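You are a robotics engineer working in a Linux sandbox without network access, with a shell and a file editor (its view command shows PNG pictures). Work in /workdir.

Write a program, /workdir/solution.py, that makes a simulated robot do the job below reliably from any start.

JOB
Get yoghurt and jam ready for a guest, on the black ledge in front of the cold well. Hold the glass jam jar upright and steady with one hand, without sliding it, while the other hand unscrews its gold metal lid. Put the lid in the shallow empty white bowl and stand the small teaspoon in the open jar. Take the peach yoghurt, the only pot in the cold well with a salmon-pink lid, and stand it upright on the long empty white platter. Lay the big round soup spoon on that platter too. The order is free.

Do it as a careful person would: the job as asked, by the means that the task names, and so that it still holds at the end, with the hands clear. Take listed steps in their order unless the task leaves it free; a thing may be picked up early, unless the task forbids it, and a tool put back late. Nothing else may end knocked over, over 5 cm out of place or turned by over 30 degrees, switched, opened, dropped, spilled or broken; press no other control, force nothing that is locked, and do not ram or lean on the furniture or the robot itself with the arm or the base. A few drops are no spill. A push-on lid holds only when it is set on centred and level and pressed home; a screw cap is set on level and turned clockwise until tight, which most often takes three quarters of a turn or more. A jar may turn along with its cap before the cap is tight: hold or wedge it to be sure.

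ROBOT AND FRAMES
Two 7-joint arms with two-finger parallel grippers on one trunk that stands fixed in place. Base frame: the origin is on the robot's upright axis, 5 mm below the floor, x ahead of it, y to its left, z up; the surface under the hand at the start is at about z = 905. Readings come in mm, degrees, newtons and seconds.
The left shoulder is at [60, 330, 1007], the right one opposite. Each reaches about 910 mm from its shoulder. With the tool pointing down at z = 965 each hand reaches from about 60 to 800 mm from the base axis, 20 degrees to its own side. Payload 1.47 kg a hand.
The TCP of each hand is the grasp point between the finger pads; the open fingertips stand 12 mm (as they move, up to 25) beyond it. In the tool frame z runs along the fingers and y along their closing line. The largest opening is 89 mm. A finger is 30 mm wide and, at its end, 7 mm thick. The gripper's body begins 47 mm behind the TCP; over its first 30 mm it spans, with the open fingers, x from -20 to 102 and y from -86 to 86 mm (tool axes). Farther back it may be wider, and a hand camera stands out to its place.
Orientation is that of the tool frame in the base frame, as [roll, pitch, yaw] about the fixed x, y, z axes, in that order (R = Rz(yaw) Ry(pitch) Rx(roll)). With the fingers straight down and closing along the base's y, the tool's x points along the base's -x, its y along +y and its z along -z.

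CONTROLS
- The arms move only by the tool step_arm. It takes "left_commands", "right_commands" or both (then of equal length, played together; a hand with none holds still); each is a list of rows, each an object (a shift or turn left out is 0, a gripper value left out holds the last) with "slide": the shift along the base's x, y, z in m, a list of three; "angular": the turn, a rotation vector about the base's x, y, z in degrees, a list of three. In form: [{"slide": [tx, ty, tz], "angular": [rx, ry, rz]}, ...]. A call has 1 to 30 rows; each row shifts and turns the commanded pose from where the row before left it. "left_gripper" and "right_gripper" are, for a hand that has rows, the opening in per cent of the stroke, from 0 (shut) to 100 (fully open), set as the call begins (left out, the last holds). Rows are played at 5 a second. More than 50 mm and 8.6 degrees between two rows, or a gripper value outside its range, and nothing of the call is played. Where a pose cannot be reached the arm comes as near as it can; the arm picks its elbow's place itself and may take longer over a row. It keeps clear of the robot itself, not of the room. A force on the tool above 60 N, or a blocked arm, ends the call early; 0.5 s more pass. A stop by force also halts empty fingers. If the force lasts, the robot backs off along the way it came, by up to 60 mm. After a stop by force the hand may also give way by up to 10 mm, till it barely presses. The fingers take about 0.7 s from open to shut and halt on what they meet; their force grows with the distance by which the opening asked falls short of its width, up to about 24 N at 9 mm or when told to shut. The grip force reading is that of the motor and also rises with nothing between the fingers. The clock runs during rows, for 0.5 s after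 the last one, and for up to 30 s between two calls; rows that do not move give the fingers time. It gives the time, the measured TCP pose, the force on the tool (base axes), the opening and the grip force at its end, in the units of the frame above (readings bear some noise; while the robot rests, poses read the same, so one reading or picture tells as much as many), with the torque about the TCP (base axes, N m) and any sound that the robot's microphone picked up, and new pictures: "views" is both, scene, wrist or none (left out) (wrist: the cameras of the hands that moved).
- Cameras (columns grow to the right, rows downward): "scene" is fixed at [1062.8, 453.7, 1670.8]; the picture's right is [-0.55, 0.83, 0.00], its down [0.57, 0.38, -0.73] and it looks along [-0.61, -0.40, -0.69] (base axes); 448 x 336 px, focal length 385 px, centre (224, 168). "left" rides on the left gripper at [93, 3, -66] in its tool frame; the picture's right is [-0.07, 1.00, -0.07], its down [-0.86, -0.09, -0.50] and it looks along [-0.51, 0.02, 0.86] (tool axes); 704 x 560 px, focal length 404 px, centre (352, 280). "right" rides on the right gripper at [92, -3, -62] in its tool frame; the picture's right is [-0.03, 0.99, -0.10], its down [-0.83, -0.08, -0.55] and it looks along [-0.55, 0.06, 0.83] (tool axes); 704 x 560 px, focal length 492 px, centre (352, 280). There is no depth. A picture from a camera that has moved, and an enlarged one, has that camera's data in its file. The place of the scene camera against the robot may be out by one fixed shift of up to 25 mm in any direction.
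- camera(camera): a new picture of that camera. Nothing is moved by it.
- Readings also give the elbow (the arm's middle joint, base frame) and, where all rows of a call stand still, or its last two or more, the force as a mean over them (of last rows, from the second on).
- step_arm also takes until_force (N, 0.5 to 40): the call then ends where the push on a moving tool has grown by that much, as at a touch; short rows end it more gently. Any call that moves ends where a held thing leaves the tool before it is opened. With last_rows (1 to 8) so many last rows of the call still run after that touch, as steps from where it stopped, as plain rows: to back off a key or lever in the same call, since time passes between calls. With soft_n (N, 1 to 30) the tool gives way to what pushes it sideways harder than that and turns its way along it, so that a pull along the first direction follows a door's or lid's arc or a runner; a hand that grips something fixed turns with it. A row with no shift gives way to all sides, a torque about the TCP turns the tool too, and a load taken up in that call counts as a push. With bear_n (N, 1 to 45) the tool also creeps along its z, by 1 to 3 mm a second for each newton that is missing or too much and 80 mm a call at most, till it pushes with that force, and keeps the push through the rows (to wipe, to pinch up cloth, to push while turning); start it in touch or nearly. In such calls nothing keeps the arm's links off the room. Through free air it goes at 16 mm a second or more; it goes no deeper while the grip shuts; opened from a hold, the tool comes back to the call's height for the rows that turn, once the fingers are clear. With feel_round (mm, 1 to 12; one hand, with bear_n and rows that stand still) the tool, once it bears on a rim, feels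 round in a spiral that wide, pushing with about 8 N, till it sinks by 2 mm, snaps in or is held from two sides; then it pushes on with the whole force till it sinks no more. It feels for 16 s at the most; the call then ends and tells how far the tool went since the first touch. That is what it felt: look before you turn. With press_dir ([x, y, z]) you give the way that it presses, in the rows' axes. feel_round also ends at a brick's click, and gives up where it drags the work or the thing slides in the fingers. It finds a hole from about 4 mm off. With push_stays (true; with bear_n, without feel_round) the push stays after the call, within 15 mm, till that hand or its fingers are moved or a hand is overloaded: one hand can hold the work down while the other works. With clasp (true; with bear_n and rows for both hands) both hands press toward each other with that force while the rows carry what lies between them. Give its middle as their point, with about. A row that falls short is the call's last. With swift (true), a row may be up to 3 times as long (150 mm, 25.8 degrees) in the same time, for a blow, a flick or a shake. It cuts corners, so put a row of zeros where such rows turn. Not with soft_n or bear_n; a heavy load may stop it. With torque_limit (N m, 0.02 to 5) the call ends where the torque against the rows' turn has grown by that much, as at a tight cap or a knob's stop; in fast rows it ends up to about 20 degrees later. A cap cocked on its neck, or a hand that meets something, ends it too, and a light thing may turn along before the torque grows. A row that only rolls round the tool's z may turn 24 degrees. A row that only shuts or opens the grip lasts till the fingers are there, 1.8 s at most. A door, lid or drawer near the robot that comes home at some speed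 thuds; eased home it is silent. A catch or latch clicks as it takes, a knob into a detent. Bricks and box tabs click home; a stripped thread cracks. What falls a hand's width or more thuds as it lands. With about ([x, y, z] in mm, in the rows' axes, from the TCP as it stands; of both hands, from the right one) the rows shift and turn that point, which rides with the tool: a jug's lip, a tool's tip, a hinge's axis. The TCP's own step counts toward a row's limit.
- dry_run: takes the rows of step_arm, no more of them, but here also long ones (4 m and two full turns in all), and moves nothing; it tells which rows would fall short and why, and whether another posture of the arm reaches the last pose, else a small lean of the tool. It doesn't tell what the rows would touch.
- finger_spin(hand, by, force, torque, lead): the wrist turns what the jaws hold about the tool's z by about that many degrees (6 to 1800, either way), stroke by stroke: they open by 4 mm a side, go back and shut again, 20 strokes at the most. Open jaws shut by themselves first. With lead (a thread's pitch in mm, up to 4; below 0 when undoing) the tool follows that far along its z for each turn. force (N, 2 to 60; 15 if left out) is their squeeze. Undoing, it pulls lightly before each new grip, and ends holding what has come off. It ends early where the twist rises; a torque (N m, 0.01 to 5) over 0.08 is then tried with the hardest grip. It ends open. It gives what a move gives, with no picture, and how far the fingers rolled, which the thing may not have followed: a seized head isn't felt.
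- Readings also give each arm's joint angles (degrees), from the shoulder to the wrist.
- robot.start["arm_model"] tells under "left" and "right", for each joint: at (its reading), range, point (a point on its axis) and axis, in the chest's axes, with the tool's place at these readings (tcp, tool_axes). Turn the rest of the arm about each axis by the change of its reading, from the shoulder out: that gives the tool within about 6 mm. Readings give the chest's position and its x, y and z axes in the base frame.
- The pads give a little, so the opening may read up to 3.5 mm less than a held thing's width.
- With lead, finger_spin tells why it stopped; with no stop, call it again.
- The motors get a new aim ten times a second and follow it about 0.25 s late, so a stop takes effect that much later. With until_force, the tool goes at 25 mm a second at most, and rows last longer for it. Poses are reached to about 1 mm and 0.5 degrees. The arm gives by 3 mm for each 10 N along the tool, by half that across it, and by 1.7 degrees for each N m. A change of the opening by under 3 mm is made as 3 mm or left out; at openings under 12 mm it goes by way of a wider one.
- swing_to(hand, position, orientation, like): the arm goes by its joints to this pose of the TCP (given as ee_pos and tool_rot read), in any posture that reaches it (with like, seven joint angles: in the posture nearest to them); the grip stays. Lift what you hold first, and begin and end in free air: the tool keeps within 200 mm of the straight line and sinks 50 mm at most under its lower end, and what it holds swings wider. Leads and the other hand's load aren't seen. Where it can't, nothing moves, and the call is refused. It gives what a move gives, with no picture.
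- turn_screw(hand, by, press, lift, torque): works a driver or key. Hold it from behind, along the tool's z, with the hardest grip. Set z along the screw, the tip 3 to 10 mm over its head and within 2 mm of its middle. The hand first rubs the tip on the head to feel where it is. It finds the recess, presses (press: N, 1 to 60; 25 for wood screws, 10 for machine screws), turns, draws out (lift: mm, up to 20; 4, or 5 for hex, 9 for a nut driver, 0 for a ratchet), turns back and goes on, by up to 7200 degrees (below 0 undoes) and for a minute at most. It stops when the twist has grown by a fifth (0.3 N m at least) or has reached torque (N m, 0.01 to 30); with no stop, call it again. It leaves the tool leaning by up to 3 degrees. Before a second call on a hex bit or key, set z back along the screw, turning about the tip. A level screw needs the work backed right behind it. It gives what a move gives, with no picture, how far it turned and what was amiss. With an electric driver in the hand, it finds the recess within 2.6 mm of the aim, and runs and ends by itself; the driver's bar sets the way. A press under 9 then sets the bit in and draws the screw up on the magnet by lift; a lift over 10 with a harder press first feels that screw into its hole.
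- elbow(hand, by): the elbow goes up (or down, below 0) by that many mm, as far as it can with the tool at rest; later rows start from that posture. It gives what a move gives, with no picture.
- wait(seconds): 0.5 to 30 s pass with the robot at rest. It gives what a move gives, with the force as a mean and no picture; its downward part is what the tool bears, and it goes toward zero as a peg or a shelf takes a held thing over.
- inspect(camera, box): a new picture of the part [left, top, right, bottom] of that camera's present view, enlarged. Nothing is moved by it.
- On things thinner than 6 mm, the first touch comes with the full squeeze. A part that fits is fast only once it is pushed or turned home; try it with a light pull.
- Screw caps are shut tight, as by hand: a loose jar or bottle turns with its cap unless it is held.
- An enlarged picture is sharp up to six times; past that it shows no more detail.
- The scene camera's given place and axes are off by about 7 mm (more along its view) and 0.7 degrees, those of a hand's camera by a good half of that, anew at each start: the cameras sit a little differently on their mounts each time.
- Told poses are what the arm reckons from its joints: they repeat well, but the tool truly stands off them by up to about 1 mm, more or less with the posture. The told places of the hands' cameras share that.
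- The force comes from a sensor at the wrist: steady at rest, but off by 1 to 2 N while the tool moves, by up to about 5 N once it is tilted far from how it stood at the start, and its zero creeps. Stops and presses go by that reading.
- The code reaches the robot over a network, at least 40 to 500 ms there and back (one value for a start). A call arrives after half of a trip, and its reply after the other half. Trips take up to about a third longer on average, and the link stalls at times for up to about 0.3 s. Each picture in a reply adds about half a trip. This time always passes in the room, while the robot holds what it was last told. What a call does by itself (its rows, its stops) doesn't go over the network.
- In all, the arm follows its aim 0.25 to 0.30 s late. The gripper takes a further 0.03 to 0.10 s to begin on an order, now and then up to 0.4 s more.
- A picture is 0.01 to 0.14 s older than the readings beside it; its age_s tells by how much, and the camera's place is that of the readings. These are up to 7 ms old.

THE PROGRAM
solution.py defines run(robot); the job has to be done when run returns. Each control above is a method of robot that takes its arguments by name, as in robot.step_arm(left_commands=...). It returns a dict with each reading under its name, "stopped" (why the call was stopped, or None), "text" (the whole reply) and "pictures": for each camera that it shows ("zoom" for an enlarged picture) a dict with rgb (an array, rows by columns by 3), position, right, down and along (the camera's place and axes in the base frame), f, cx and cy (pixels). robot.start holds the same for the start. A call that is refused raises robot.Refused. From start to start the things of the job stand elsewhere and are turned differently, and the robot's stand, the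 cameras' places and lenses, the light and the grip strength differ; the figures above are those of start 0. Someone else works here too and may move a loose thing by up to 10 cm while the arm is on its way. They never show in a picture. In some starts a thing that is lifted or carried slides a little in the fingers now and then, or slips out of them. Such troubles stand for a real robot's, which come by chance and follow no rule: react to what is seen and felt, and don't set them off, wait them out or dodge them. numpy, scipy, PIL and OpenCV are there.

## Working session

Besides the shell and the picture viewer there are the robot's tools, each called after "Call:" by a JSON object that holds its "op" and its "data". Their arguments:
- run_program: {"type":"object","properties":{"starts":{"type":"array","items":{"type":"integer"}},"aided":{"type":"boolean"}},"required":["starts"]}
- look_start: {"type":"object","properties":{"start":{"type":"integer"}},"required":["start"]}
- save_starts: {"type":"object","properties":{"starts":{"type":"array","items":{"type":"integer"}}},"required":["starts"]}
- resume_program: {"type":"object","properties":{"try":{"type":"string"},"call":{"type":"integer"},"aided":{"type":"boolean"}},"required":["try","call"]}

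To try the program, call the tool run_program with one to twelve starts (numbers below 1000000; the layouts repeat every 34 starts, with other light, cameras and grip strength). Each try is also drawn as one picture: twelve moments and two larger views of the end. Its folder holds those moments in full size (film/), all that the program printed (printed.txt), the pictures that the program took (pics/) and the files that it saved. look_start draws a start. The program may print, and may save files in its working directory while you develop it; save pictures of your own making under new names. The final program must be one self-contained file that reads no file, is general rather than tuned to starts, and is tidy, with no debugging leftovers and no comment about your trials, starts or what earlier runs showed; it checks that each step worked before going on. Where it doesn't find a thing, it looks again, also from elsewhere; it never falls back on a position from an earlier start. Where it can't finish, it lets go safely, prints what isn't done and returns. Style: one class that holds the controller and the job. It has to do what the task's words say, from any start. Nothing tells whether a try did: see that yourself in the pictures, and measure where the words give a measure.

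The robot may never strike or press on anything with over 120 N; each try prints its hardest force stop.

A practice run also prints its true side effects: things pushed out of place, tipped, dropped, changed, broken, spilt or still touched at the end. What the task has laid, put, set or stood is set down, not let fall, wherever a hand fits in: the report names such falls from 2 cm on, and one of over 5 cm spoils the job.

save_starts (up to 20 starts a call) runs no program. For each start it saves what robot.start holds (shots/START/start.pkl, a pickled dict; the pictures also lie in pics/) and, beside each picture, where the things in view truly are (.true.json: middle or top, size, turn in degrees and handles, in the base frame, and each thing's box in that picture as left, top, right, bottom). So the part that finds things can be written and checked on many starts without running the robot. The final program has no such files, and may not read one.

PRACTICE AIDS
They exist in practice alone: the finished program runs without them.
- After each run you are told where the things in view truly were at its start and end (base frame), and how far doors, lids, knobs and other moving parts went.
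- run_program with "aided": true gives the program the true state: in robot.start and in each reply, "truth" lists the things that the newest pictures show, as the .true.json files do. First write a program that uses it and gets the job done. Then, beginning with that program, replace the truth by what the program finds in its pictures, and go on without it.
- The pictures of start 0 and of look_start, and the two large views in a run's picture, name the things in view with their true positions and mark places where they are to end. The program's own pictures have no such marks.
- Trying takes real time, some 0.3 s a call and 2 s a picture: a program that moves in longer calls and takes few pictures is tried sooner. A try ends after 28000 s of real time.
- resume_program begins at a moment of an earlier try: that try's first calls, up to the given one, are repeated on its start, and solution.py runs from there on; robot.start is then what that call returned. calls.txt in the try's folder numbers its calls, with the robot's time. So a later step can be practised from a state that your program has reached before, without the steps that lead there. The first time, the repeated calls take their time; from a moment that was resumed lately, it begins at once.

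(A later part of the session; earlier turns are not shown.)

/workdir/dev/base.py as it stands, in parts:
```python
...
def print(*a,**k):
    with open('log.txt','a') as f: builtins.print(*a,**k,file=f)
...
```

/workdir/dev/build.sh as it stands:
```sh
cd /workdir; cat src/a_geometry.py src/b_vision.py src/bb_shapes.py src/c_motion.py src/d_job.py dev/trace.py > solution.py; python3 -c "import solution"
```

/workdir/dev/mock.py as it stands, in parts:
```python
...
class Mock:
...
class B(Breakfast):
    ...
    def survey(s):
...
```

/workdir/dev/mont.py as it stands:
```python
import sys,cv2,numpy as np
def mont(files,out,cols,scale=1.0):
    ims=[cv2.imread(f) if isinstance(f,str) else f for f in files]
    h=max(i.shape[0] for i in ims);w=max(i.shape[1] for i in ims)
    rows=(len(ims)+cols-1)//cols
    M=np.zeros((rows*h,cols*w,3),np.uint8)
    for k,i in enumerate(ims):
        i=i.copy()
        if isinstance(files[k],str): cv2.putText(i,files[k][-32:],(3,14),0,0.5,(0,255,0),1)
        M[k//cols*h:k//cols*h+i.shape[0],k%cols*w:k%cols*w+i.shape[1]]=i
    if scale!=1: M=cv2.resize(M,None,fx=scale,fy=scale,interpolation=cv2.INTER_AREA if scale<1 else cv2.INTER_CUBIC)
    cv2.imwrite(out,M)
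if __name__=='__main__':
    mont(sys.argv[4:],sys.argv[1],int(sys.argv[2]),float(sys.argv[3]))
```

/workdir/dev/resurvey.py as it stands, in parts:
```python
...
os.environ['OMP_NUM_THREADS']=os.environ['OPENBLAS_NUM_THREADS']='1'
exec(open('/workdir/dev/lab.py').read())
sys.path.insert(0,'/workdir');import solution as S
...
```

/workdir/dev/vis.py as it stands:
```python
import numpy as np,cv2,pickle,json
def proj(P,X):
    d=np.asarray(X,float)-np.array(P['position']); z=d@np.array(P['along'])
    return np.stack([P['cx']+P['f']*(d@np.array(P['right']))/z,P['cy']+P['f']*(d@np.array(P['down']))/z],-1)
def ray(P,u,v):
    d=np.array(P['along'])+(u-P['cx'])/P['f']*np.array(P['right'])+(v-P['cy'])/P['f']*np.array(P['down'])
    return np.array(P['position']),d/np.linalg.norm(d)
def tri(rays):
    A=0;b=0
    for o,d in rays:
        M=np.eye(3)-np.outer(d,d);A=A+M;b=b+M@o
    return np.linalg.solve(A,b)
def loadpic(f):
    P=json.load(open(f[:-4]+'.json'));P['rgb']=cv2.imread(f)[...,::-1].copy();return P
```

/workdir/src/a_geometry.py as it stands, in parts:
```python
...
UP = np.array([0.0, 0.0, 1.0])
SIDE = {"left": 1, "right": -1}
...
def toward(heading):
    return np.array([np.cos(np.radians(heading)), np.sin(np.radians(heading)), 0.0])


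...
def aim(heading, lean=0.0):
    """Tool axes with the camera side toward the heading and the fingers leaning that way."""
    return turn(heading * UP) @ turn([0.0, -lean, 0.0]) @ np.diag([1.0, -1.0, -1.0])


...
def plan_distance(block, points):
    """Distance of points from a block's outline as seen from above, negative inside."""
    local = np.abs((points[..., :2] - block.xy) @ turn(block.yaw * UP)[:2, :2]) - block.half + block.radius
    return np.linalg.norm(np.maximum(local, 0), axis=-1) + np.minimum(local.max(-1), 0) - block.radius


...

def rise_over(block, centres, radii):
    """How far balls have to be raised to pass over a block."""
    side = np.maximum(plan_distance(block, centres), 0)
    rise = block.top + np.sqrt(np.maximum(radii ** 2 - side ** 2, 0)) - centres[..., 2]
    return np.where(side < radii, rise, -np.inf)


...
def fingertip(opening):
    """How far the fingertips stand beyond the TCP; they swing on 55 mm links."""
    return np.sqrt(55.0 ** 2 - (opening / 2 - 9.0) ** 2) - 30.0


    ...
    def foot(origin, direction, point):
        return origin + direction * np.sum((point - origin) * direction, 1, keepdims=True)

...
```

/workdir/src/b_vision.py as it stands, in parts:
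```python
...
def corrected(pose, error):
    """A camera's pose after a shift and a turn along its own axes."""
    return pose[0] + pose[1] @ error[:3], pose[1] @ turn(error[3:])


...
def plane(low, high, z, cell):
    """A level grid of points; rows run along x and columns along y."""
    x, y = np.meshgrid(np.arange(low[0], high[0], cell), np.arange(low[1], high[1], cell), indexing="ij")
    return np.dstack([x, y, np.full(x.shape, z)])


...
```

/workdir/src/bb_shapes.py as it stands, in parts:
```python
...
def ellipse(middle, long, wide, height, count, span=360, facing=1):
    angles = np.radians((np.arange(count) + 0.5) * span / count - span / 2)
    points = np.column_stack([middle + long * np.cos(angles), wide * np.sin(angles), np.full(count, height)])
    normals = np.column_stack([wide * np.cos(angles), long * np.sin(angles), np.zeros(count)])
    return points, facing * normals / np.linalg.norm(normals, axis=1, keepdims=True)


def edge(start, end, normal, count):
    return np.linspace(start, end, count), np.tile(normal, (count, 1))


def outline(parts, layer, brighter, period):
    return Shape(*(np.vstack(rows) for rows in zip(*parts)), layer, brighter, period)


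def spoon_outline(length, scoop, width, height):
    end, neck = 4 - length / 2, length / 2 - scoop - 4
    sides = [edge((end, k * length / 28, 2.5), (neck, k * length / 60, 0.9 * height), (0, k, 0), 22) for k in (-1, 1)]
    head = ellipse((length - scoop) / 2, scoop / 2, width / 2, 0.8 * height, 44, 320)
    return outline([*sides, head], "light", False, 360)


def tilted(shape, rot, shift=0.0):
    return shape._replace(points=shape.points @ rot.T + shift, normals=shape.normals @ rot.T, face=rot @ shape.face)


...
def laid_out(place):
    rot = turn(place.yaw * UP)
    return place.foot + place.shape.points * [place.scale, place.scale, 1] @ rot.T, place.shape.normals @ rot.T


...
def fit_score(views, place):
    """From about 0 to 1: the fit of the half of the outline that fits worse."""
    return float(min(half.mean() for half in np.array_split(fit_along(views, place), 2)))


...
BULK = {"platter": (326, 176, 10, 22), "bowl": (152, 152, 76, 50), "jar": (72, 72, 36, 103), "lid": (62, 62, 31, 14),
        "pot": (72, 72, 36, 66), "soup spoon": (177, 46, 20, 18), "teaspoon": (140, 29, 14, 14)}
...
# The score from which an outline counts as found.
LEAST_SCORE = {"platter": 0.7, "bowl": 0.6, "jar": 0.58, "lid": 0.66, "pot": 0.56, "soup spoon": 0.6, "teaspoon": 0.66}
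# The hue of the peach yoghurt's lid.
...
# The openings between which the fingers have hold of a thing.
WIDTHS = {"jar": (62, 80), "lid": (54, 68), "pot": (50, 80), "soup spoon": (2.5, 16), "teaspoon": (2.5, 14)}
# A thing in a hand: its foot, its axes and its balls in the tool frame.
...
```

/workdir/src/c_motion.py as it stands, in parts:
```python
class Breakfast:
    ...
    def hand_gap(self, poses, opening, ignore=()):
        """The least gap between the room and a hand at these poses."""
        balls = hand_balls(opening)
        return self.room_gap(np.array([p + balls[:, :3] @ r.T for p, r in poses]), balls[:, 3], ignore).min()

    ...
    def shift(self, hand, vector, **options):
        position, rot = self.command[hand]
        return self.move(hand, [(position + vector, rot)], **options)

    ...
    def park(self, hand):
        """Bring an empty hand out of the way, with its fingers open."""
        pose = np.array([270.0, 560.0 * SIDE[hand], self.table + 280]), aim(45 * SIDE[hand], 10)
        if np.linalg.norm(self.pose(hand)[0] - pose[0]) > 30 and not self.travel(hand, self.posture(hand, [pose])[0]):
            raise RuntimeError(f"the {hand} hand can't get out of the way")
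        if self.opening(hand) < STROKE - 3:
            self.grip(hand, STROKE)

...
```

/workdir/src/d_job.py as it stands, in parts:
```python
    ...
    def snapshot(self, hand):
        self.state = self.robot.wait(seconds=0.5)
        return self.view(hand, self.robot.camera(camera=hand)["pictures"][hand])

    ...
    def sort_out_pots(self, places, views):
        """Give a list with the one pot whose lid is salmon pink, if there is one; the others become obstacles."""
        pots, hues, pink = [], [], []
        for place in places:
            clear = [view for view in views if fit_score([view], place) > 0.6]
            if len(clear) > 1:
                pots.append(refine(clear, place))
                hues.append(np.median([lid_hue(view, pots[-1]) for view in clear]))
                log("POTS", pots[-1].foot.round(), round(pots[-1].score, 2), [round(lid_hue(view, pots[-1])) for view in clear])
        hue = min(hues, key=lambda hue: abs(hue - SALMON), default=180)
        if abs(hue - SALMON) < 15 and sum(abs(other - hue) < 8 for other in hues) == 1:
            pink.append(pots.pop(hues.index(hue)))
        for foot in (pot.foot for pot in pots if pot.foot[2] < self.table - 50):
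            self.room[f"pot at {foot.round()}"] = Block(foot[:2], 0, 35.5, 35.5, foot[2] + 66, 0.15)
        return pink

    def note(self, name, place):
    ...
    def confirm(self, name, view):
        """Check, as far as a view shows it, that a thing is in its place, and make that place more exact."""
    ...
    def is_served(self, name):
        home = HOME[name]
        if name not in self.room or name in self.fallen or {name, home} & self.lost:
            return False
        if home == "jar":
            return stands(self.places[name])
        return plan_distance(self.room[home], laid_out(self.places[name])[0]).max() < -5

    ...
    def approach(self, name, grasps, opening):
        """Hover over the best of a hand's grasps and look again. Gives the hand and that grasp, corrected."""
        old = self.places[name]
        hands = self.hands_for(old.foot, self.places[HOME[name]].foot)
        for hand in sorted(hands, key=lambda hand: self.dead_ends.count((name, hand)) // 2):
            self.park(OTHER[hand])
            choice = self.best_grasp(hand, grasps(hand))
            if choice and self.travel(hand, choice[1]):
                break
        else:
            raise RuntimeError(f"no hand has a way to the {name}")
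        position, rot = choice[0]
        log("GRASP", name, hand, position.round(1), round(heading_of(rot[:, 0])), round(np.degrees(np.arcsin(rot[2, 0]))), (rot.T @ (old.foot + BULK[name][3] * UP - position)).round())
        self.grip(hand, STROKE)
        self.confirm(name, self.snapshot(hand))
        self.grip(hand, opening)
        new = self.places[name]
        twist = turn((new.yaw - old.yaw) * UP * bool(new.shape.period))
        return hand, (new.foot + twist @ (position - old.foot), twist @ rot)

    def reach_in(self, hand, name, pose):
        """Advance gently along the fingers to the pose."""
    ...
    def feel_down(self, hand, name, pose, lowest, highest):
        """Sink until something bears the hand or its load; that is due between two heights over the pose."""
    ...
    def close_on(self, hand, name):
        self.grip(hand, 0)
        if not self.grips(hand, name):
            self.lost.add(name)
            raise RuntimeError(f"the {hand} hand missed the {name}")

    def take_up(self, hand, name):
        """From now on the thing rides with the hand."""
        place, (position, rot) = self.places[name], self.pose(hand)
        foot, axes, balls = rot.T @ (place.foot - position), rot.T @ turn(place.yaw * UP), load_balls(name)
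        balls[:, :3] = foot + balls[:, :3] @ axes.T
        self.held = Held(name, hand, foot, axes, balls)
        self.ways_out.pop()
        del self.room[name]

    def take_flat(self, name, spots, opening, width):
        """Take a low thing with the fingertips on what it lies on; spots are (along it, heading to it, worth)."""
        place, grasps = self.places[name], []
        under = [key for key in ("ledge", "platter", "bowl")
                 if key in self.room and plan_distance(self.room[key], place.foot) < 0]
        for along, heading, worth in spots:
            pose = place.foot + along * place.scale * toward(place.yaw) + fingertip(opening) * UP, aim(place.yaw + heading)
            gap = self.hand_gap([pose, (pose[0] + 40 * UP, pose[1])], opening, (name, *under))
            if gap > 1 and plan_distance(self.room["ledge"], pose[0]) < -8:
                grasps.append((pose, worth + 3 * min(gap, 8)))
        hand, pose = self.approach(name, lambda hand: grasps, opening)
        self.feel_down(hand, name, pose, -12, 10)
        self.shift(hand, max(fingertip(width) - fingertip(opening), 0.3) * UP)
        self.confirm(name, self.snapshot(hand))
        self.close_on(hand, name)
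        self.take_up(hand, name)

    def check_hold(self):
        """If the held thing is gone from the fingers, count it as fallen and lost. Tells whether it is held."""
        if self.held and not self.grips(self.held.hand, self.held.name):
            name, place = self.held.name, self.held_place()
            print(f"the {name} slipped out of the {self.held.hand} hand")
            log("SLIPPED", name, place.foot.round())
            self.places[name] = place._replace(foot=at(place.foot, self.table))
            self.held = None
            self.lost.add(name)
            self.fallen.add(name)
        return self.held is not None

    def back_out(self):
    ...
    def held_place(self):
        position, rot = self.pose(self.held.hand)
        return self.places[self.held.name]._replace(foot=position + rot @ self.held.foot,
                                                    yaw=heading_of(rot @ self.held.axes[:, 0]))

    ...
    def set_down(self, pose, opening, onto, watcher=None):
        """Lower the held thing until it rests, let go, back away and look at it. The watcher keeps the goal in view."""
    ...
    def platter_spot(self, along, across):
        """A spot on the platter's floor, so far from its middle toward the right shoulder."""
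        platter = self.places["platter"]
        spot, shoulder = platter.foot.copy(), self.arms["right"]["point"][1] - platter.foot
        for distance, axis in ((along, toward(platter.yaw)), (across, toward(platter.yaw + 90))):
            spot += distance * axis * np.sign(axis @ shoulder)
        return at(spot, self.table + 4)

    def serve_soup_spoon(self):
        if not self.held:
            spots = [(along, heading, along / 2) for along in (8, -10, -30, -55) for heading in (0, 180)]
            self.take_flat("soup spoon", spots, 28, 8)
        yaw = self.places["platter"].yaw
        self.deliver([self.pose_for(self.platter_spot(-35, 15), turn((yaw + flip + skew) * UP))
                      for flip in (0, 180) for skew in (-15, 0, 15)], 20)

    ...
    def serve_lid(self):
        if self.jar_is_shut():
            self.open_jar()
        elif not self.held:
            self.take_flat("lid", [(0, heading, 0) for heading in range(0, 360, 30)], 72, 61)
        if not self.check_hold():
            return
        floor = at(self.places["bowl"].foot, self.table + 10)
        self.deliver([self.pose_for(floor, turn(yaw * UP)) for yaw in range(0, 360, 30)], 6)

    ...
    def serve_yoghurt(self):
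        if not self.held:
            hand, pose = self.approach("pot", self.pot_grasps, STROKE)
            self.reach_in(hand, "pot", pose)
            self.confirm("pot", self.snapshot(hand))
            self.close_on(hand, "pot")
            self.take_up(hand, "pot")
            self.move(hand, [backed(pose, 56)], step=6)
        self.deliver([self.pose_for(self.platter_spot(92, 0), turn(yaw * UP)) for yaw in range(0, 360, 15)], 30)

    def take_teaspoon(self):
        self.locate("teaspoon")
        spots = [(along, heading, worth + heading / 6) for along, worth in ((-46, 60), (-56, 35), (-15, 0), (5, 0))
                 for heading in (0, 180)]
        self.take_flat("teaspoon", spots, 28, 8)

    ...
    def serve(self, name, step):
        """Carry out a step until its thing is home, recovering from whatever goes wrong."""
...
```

View /tmp/a.png

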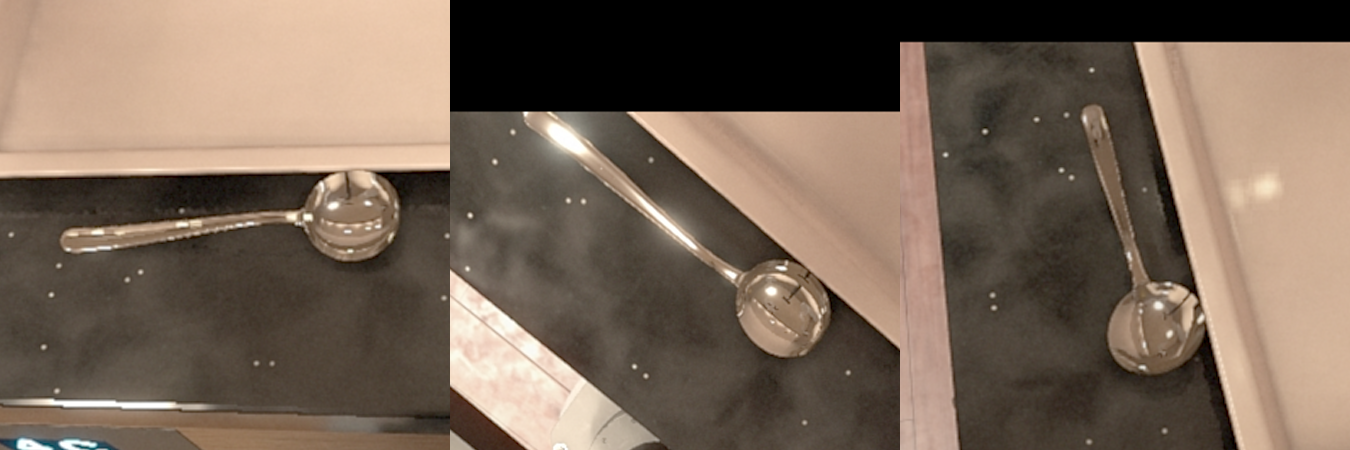

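```bash
cd /workdir && python3 dev/mont.py /tmp/a.png 2 0.7 runs/017_start22/pics/199_right.png runs/017_start22/pics/237_left.png; sed -n '/GRASP teaspoon/,$p' runs/017_start17/log.txt | grep -e 'TRUE tea' -e INHAND -e close_on -e FELT -e CARRY | cut -c1-130 | sed -n '4,16p'; grep -B1 -A1 'INHAND lid' runs/017_start18/log.txt | cut -c1-130 | head -12
```

```text
191 take_flat/close_on/grip r 1 {'right_gripper': 0.0} t 329.8 [300.9, -341.1, 933.5] [-180, 0, -104] F [0.6, 0.0, 3.8] w 3.6 18.9
      TRUE tea [312, -298, 916] 70.0 87 [896.0, 937.0] [[306.0, -316.0, 915.0]]
CARRY teaspoon right 9 8 [ 521. -148. 1032.] 106 top 241
      INHAND tea [-0.8 -1.9 -3.9] tilt 86 0 w 3.6
      TRUE tea [311, -298, 938] 70.0 86 [917.0, 958.0] [[304.0, -317.0, 936.0]]
      INHAND tea [-0.2 -1.7 -3.1] tilt 86 0 w 3.6
      TRUE tea [387, -272, 950] -138.0 86 [929.0, 971.0] [[401.0, -259.0, 949.0]]
      INHAND tea [-0.6 -2.2 -3.4] tilt 96 80 w 3.6
      TRUE tea [519, -139, 1099] -100.0 96 [1027.0, 1170.0] [[520.0, -134.0, 1118.0]]
      INHAND tea [-0.6 -1.6 -3.7] tilt 96 80 w 3.6
      TRUE tea [519, -139, 1006] -100.0 96 [934.0, 1077.0] [[519.0, -134.0, 1025.0]]
      INHAND tea [-0.7 -1.6 -3.4] tilt 96 80 w 3.6
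      TRUE tea [519, -139, 989] -100.0 96 [918.0, 1060.0] [[519.0, -134.0, 1008.0]]
108 open_jar/shift/move r 7  t 202.5 [359.1, -219.1, 1046.6] [-180, 0, -62] F [-0.3, -0.1, 0.2] w 60.5 26.9 q [-6, -34, 20, 132, 1
      INHAND lid [-0.8 -0.2 -1.8] tilt 0 0 w 60.5
      TRUE lid [359, -219, 1034] 68.0 0 [1027.0, 1041.0] 
--
115 deliver/carry/move r 21  t 216.3 [317.9, -561.1, 988.9] [-180, 0, -62] F [-0.1, 0.1, 0.4] w 60.5 26.3 q [-23, -26, -17, 137, -
      INHAND lid [-0.7 -0.4 -7.5] tilt 0 0 w 60.5
      TRUE lid [318, -561, 982] 67.0 0 [975.0, 989.0] 
--
119 set_down/feel_down/move r 8 {'until_force': 3} t 220.5 [318.0, -560.9, 951.0] [-180, 0, -62] F [-0.2, -0.2, 0.6] w 60.5 26.0 q
      INHAND lid [-0.1 -1.1 -7.4] tilt 0 0 w 60.5
      TRUE lid [319, -561, 944] 67.0 0 [937.0, 951.0] 
120 set_down/feel_down/move r 7 {'until_force': 3} t 222.4 [318.0, -560.6, 933.7] [-180, 0, -62] F [-0.2, -0.1, 0.4] w 60.5 26.2 q
```

View /tmp/a.png

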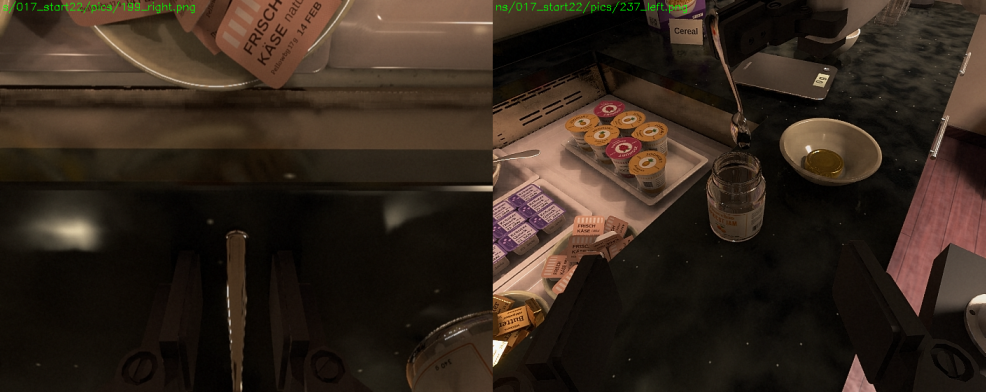

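```bash
cd /workdir && cat > /tmp/e7.py <<'EOF'
import sys; sys.path.insert(0,'/workdir/dev'); from ed import *
cut(BB,'def spoon_outline','def tilted','''def spoon_outline(length, scoop, width, height):
    end, neck = 4 - length / 2, length / 2 - scoop - 4
    butt = ellipse(end, -4, length / 28, 2.5, 6, 120, facing=-1)
    sides = [edge((end, k * length / 28, 2.5), (neck, k * length / 60, 0.9 * height), (0, k, 0), 20) for k in (-1, 1)]
    head = ellipse((length - scoop) / 2, scoop / 2, width / 2, 0.8 * height, 46, 320)
    return outline([butt, *sides, head], "light", False, 360)


''')
cut(D,'    def take_flat(','    def check_hold','''    def take_flat(self, name, spots, opening, width):
        """Take a low thing with the fingertips on what it lies on; spots are (along it, heading to it, worth)."""
        place, grasps = self.places[name], []
        under = [key for key in ("ledge", "platter", "bowl")
                 if key in self.room and plan_distance(self.room[key], place.foot) < -10 * (key != "ledge")]
        for (along, heading, worth), lean, aside in product(spots, (0, -15, 15, -30, 30), (0, -4, 4)):
            rot, spot = aim(place.yaw + heading, lean), place.foot + along * place.scale * toward(place.yaw)
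            pose = spot - rot @ [-lean / 3, aside, fingertip(opening)] + (15 - abs(lean) / 3) * abs(rot[2, 0]) * UP, rot
            gap = self.hand_gap([pose], opening, (name, *under))
            if gap > 0 and plan_distance(self.room["ledge"], spot) < -5:
                grasps.append((pose, worth + 8 * min(gap, 5) - 1.5 * abs(lean) - 4 * abs(aside)))
        hand, pose = self.approach(name, lambda hand: grasps, opening)
        self.feel_down(hand, name, pose, -12, 10)
        self.shift(hand, max(fingertip(width) - fingertip(opening), 0.3) * UP)
        self.confirm(name, self.snapshot(hand))
        self.close_on(hand, name)
        self.take_up(hand, name)
        self.draw_clear([self.room[key] for key in ("platter", "bowl", "jar") if key in self.room and key not in under])

    def draw_clear(self, dishes):
        """Slide the held thing out from under the rims of these dishes."""
        def space(shift):
            return min([5, *(plan_distance(dish, points + shift).min() for dish in dishes)])

        points = laid_out(self.held_place())[0]
        shifts = [size * toward(heading) for size in range(0, 45, 5) for heading in range(0, 360, 20)]
        self.shift(self.held.hand, max(shifts, key=space) + 2 * UP, step=4)

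''')
sub(D,'''        balls[:, :3] = foot +''','''        foot[1] = 0  # the fingers centre what they take
        balls[:, :3] = foot +''')
sub(D,'self.take_flat("soup spoon", spots, 28, 8)','self.take_flat("soup spoon", spots, 22, 8)')
sub(D,'self.take_flat("teaspoon", spots, 28, 8)','self.take_flat("teaspoon", spots, 22, 8)')
sub(D,'if len(clear) > 1:','if clear:')
EOF
python3 /tmp/e7.py && sh dev/build.sh && HUE=1 python3 dev/resurvey.py runs/017* 2>&1 | cut -c1-150; python3 dev/resurvey.py runs/017* runs/016* 2>&1 | cut -c1-150
```

```text
017_start10 30,30,29 33,30,28,29 -23,-26,-24 32,31,28 -22,-22,-19 30,30,28 31,30 *2,2,2,2
017_start13 40,39,39 40,39 41,40,39,40 41,39,39 *19,16,16,16,16,16 40,39,34 -8,-11 -10,-9
017_start14 29,28 29,30 30,29 *1,1 -25 -25,-24,-19 29,26 29
017_start15 35,36 35,37 32,36 36,36,37 -16 -14,-18 *10,9
017_start16 36,35,35 -22,-21 35,35,35 -16,-22 35,35 35,35 *6,6,7 35
017_start17 38,38,38 38,38,37 38,37,37 -10,-16,-16 38,32,30 *13,10,10 -16,-15 37,37
017_start18 35,35 36,34,30,35 35,35 -19,-19 35,35,35 35,35 -17,-20,-19 *7,7,8,8,8
017_start19 35,33 37,36,34 37,35,35 -21,-21 35,35,33 *8,8,8,7,8 37,33 -20,-20,-15
017_start20 37,37 37,37,38 37 *11,11,11 38,37,37 -14,-16,-13 -15 37,35
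017_start21 28,31,31 31,32 31,32 -32,-28 *0,2
017_start22 35,35 36,36,35,44 36,35,36 -20 36,35,35 *10,8,8 35,35 -19
017_start9 32,32 33,32 33,33,33 -26 33,32,29 *2,2 -24,-26,-25 32,31
017_start10 lid .90/.65 pla .79/.38 bow 1.00/.38 pot .73/.00 sou .93/.48 tea .83/.39
017_start13 lid .94/.53 pla .86/.46 bow 1.00/.47 pot .89/.00 sou .87/.56 tea .86/.49
017_start14 lid .96/.51 pla .93/.41 bow .99/.30 pot .88/.00 sou .89/.52 tea .91/.41
017_start15 lid .94/.50 pla .83/.52 bow .93/.41 pot .84/.00 sou .94/.54 tea .88/.44
017_start16 lid .92/.51 pla .98/.43 bow 1.00/.39 pot .88/.00 sou .90/.47 tea .92/.00
017_start17 lid .89/.58 pla .86/.50 bow .99/.47 pot .70/.00 sou .92/.53 tea .93/.50
017_start18 lid .95/.46 pla 1.00/.43 bow .66/.43 pot .78/.00 sou .94/.55 tea .92/.52
017_start19 lid .92/.45 pla .93/.41 bow .99/.42 pot .85/.00 sou .85/.55 tea .89/.52
017_start20 lid .89/.47 pla .99/.45 bow .99/.49 pot .88/.00 sou .83/.56 tea .92/.50
017_start21 lid .86/.65 pla .72/.41 bow .99/.50 pot .68/.00 sou .87/.49 tea .92/.44
017_start22 lid .95/.42 pla .99/.44 bow 1.00/.51 pot .78/.00 sou .93/.55 tea .91/.00
017_start9 lid .92/.45 pla .97/.38 bow 1.00/.34 pot .80/.00 sou .89/.57 tea .94/.00
016_start12 lid .93/.46 pla .93/.47 bow 1.00/.38 pot .88/.00 sou .91/.51 tea .91/.00
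016_start21 lid .86/.71 pla .72/.44 bow .99/.54 pot .68/.00 sou .87/.51 tea .92/.45
016_start23 lid .94/.48 pla .99/.46 bow .99/.49 pot .81/.00 sou .88/.57 tea .91/.48
016_start33 lid .88/.41 pla .86/.40 bow .99/.31 pot .74/.00 sou .88/.46 tea .90/.00
```

```bash
cd /workdir && python3 - <<'EOF'
import sys; sys.path.insert(0,'/workdir/dev'); from ed import *
sub(BB,'{"platter": 0.7, "bowl": 0.6, "jar": 0.58, "lid": 0.66, "pot": 0.56, "soup spoon": 0.6,','{"platter": 0.6, "bowl": 0.6, "jar": 0.58, "lid": 0.72, "pot": 0.52, "soup spoon": 0.63,')
sub(D,'fit_score([view], place) > 0.6]','fit_score([view], place) > LEAST_SCORE["pot"]]')
EOF
sh dev/build.sh; cat > dev/spoons.py <<'EOF'
"""Spoons pushed up against things: planner only."""
import sys;sys.path.insert(0,'/workdir/dev')
from mock import *
def diag(a):
    k,seed=a;L=[];S.log=lambda *x:L.append(x);S.print=lambda *x:L.append(('PRINT',*x))
    b=B(Mock(k));b.k=k;b.seed=0;b.sweep=lambda:[];b.survey()
    g=np.random.default_rng(seed*100+k);n=['soup spoon','teaspoon'][seed%2];old=b.places[n]
    for _ in range(300):
        p=old._replace(foot=old.foot+g.uniform(30,100)*toward(g.uniform(0,360)),yaw=old.yaw+g.uniform(-10,10));pts=laid_out(p)[0]
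        gaps={key:plan_distance(bl,pts).min() for key,bl in b.room.items() if key in('platter','bowl','jar')}
        if plan_distance(b.room['ledge'],pts).max()<0 and 1<min(gaps.values())<15: break
    else: return ''
    b.note(n,p)
    if n=='teaspoon':
        b.note('lid',b.places['lid']._replace(foot=b.places['bowl'].foot+6*UP));b.note('pot',b.places['pot']._replace(foot=b.platter_spot(92,0)));del b.room['soup spoon']
    for h in SIDE: b.park(h)
    L.clear();b.serve(n,b.serve_teaspoon if n=='teaspoon' else b.serve_soup_spoon)
    o=[f'{x[2][0]}l{x[5]}s{x[6][0]:.0f}' if x[0]=='GRASP' else '>' if x[0]=='CARRY' else f'[{x[1]}]' for x in L if x[0] in('GRASP','CARRY','PRINT')]
    o=[a for a,c in zip(o,[0]+o) if a!=c];w=min(gaps,key=gaps.get)
    if b.is_served(n) and len(o)==2: return f'{n[0]}{o[0][1:]} '
    return f'\n{k}/{seed} {n} {w}{gaps[w]:.0f} {"ok" if b.is_served(n) else "FAIL"} '+' '.join(o)[:200]+'\n'
if __name__=='__main__':
    from multiprocessing import Pool
    with Pool(2) as p:
        for l in p.imap(diag,eval(sys.argv[1])): print(l,flush=True,end='')
EOF
time python3 dev/spoons.py "[(k,s) for s in (0,1,2,3) for k in range(34)]" | grep -v '^$'
```

```text
sl0s-8 sl0s8 sl0s-8 sl0s8 
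4/0 soup spoon platter4 FAIL [no hand has a way to the soup spoon]
sl0s8 sl0s-8 sl0s-8 sl0s-8 sl0s-8 sl0s8 sl0s-8 sl0s-8 sl0s54 sl0s8 sl0s8 sl0s-8 sl0s-8 sl0s8 sl0s8 sl0s8 
21/0 soup spoon jar4 ok rl0s-8 > ll0s8 >
sl0s8 sl0s8 sl0s-8 sl0s-8 sl0s8 
27/0 soup spoon platter3 FAIL [no hand has a way to the soup spoon]
sl0s8 sl0s8 sl0s-10 sl0s-8 sl0s-10 sl0s-8 tl0s-46 tl0s-46 tl0s-46 tl0s-46 
4/1 teaspoon bowl11 ok rl15s3 > rl0s-45 >
tl0s-45 
6/1 teaspoon jar6 ok rl15s-47 > rl0s-46 >
tl0s-46 tl0s-46 
9/1 teaspoon jar6 ok rl30s0 > ll0s-46 >
10/1 teaspoon jar7 FAIL [no hand has a way to the teaspoon]
tl0s-46 
13/1 teaspoon bowl14 ok rl0s5 > rl0s-45 >
tl0s-46 tl0s-46 tl0s-45 tl0s-46 tl0s-46 tl0s-45 
20/1 teaspoon platter4 ok ll0s-15 > rl0s-46 >
21/1 teaspoon jar2 ok rl30s0 > rl0s-47 >
tl-15s-52 tl0s-45 tl-30s-44 tl-15s-42 tl0s-46 tl0s-46 tl0s-46 
31/1 teaspoon bowl10 ok rl0s-15 > rl0s-46 >
32/1 teaspoon jar4 ok rl15s-17 > ll0s-46 >
tl-15s-43 sl0s-8 sl0s-8 sl0s30 sl0s8 sl0s-8 sl0s-8 sl0s10 sl0s-8 sl0s-8 sl0s-8 sl0s-8 sl0s-8 sl0s-8 
13/2 soup spoon platter5 FAIL [no hand has a way to the soup spoon]
sl0s-54 sl0s-8 sl0s-8 sl0s-8 
18/2 soup spoon jar8 ok rl0s8 > ll0s-8 >
sl0s8 sl0s-8 
21/2 soup spoon jar8 ok rl0s-8 > ll0s8 >
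sl0s-8 sl0s8 sl0s-8 sl0s-8 sl0s8 sl0s8 sl0s8 sl0s8 sl0s8 sl0s-8 sl0s8 sl0s-8 tl0s-46 tl0s-46 tl-15s-42 tl0s-46 
4/3 teaspoon bowl13 ok rl30s0 > rl0s-45 >
tl0s-45 
6/3 teaspoon jar8 ok rl15s-17 > rl0s-46 >
tl0s-46 
8/3 teaspoon platter15 ok rl30s-44 > ll0s-46 >
9/3 teaspoon jar11 ok rl15s-46 > ll0s-46 >
10/3 teaspoon bowl4 ok rl15s-46 > rl0s-46 >
tl0s-46 tl0s-46 tl-15s-41 
14/3 teaspoon bowl15 ok rl0s-15 > ll0s-46 >
tl0s-46 tl-15s-51 tl0s-46 tl0s-46 tl-15s-42 tl0s-46 
21/3 teaspoon jar13 ok rl30s0 > rl0s-47 >
22/3 teaspoon jar12 ok rl30s0 > rl0s-46 >
tl0s-45 
24/3 teaspoon jar4 FAIL [no hand has a way to the teaspoon]
tl30s36 tl0s-46 tl0s-46 tl0s-46 tl0s-46 
32/3 teaspoon jar13 ok rl30s-44 > ll0s-46 > ll0s-46 >
33/3 teaspoon bowl9 ok ll15s3 > ll0s-46 >
real	1m25.824s
user	2m41.086s
sys	0m0.495s
```

```bash
cd /workdir && cat > /tmp/p.py <<'EOF'
import sys;sys.path.insert(0,'/workdir/dev')
import spoons;from mock import *
ims=[]
def serve(b,n,step):
    im=np.full((380,380,3),255,np.uint8);c=b.places[n].foot
    G=plane(c[:2]-190,c[:2]+189.5,0,1)
    for k,bl in b.room.items():
        if k!=n: im[np.abs(plan_distance(bl,G))<0.8]=(0,0,0)
    for p in laid_out(b.places[n])[0]: cv2.circle(im,(int(p[1]-c[1]+190),int(p[0]-c[0]+190)),1,(0,0,255),-1)
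    ims.append(im)
B.serve=serve
for a in [(4,0),(27,0),(10,1),(24,3)]: spoons.diag(a)
exec(open('/workdir/dev/lab.py').read())
im=cv2.imread('runs/017_start22/pics/237_left.png');z=cv2.resize(im[330:560,440:704],None,fx=380/230,fy=380/230,interpolation=cv2.INTER_CUBIC)[:380]
cv2.imwrite('/tmp/a.png',np.hstack(ims+[(255*(z/255)**.45).astype(np.uint8)]))
EOF
python3 /tmp/p.py
```

```text
(no output)
```

View /tmp/a.png

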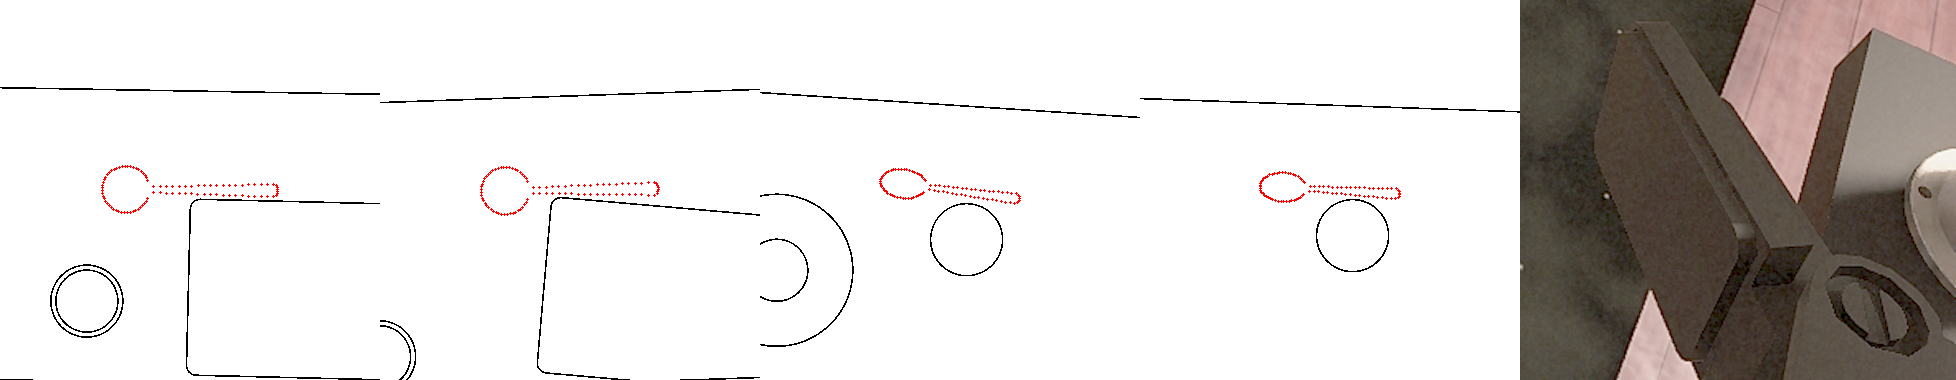

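```bash
cd /workdir && cat > /tmp/e8.py <<'EOF'
import sys; sys.path.insert(0,'/workdir/dev'); from ed import *
sub(D,'''Gives the hand and that grasp, corrected."""''','''Gives the hand and that grasp, if any."""''')
sub(D,'''            raise RuntimeError(f"no hand has a way to the {name}")
        position, rot = choice[0]''','''            return None, None
        position, rot = choice[0]''')
sub(D,'''    def take_flat(self, name, spots, opening, width):
        """Take a low thing with the fingertips on what it lies on; spots are (along it, heading to it, worth)."""
        place, grasps = self.places[name], []
''','''    def take_flat(self, name, spots, width, space=5):
        """Take a low thing, the fingertips on what it lies on, and draw it so far clear of the dishes.

        Spots are (mm along the thing, heading to it, worth). Tells whether a hand had a way to any of them.
        """
        place, opening, grasps = self.places[name], width + 14, []
''')
sub(D,'if gap > 0 and plan_distance(self.room["ledge"], spot) < -5:','if gap > -2 and plan_distance(self.room["ledge"], spot) < -5:')
sub(D,'''        self.feel_down(hand, name, pose, -12, 10)
''','''        if hand is None:
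            return False
        self.feel_down(hand, name, pose, -12, 10)
''')
cut(D,'        self.draw_clear([self.room','    def check_hold','''        dishes = [self.room[key] for key in ("platter", "bowl", "jar") if key in self.room and key not in under]
        self.shift(hand, way_clear(laid_out(self.held_place())[0], dishes, space) + 2 * UP, step=4)
        return True

    def take_spoon(self, name, spots):
        """Take a spoon by its handle. If that lies too close to something, draw the spoon out by its scoop."""
        if self.take_flat(name, spots, 8):
            return
        long, wide = BULK[name][:2]
        if self.take_flat(name, [(long / 2 - 23, heading, 0) for heading in (0, 180)], wide, space=32):
            self.set_down(self.command[self.held.hand], wide + 14, "ledge")
        raise RuntimeError(f"no hand had a way to the handle of the {name}")

''')
sub(A,'def rise_over(','''def way_clear(points, blocks, space):
    """The least level shift that leaves this much space between the points and the blocks."""
    shifts = [size * toward(heading) for size in range(0, 50, 5) for heading in range(0, 360, 20)]
    return max(shifts, key=lambda shift: min([space, *(plan_distance(block, points + shift).min() for block in blocks)]))


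def rise_over(''')
sub(D,'self.take_flat("soup spoon", spots, 22, 8)','self.take_spoon("soup spoon", spots)')
sub(D,'self.take_flat("teaspoon", spots, 22, 8)','self.take_spoon("teaspoon", spots)')
sub(D,'''[(along, heading, along / 2) for along in (8, -10, -30, -55)''','''[(along, heading, -abs(along - 8) / 2) for along in (20, 8, -10, -30, -55)''')
sub(D,'''        elif not self.held:
            self.take_flat("lid", [(0, heading, 0) for heading in range(0, 360, 30)], 72, 61)
''','''        elif not (self.held or self.take_flat("lid", [(0, heading, 0) for heading in range(0, 360, 30)], 60)):
            raise RuntimeError("no hand has a way to the lid")
''')
sub(D,'''            self.reach_in(hand, "pot", pose)
''','''            if hand is None:
                self.lost.add("pot")
                raise RuntimeError("no hand has a way to the pot")
            self.reach_in(hand, "pot", pose)
''')
sub(BB,'"soup spoon": (2.5, 16), "teaspoon": (2.5, 14)}','"soup spoon": (2, 53), "teaspoon": (2, 35)}')
EOF
python3 /tmp/e8.py && sh dev/build.sh && python3 dev/spoons.py "[(4,0),(27,0),(13,2),(10,1),(24,3),(25,3)]" | grep -v '^$'; grep -h -B1 -A1 'REFUSED' runs/017_start13/log.txt | sed 's/, /,/g' | cut -c1-190 | head
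```

```text
sl0s-20 
27/0 soup spoon platter3 ok ll0s-65 [no hand had a way to the handle of the soup spoon] ll0s10 >
13/2 soup spoon platter5 ok ll0s65 [no hand had a way to the handle of the soup spoon] ll0s8 >
tl-30s-44 
24/3 teaspoon jar4 ok rl15s43 [no hand had a way to the handle of the teaspoon] rl-30s-36 >
tl30s36 
192 travel/<genexpr>/swing r 0  t 365.2 [327.9,-168.1,1130.7] [-160,4,69] F [1.0,-1.1,-0.8] w 49.3 0.1 q [90,-30,-49,106,-6,107,-22] off 3  
REFUSED swing_to it found no way there; nothing moved
193 <genexpr>/swing/swing r 0  t 367.4 [282.1,-129.7,1214.5] [164,-7,32] F [-0.1,-0.5,0.2] w 49.3 0.1 q [85,-31,-16,104,-27,110,32] off 5  
REFUSED swing_to it found no way there; nothing moved
194 swing/swing/swing r 0  t 369.0 [243.8,-111.1,1272.5] [163,-31,15] F [-0.5,0.4,0.0] w 49.3 0.1 q [83,-32,0,102,-37,111,60] off 5  
REFUSED swing_to it found no way there; nothing moved
195 travel/<genexpr>/swing r 0  t 370.9 [140.9,-78.5,1168.1] [164,-52,32] F [-0.6,1.4,0.4] w 49.3 0.2 q [114,-46,4,136,-49,103,87] off 6  
```

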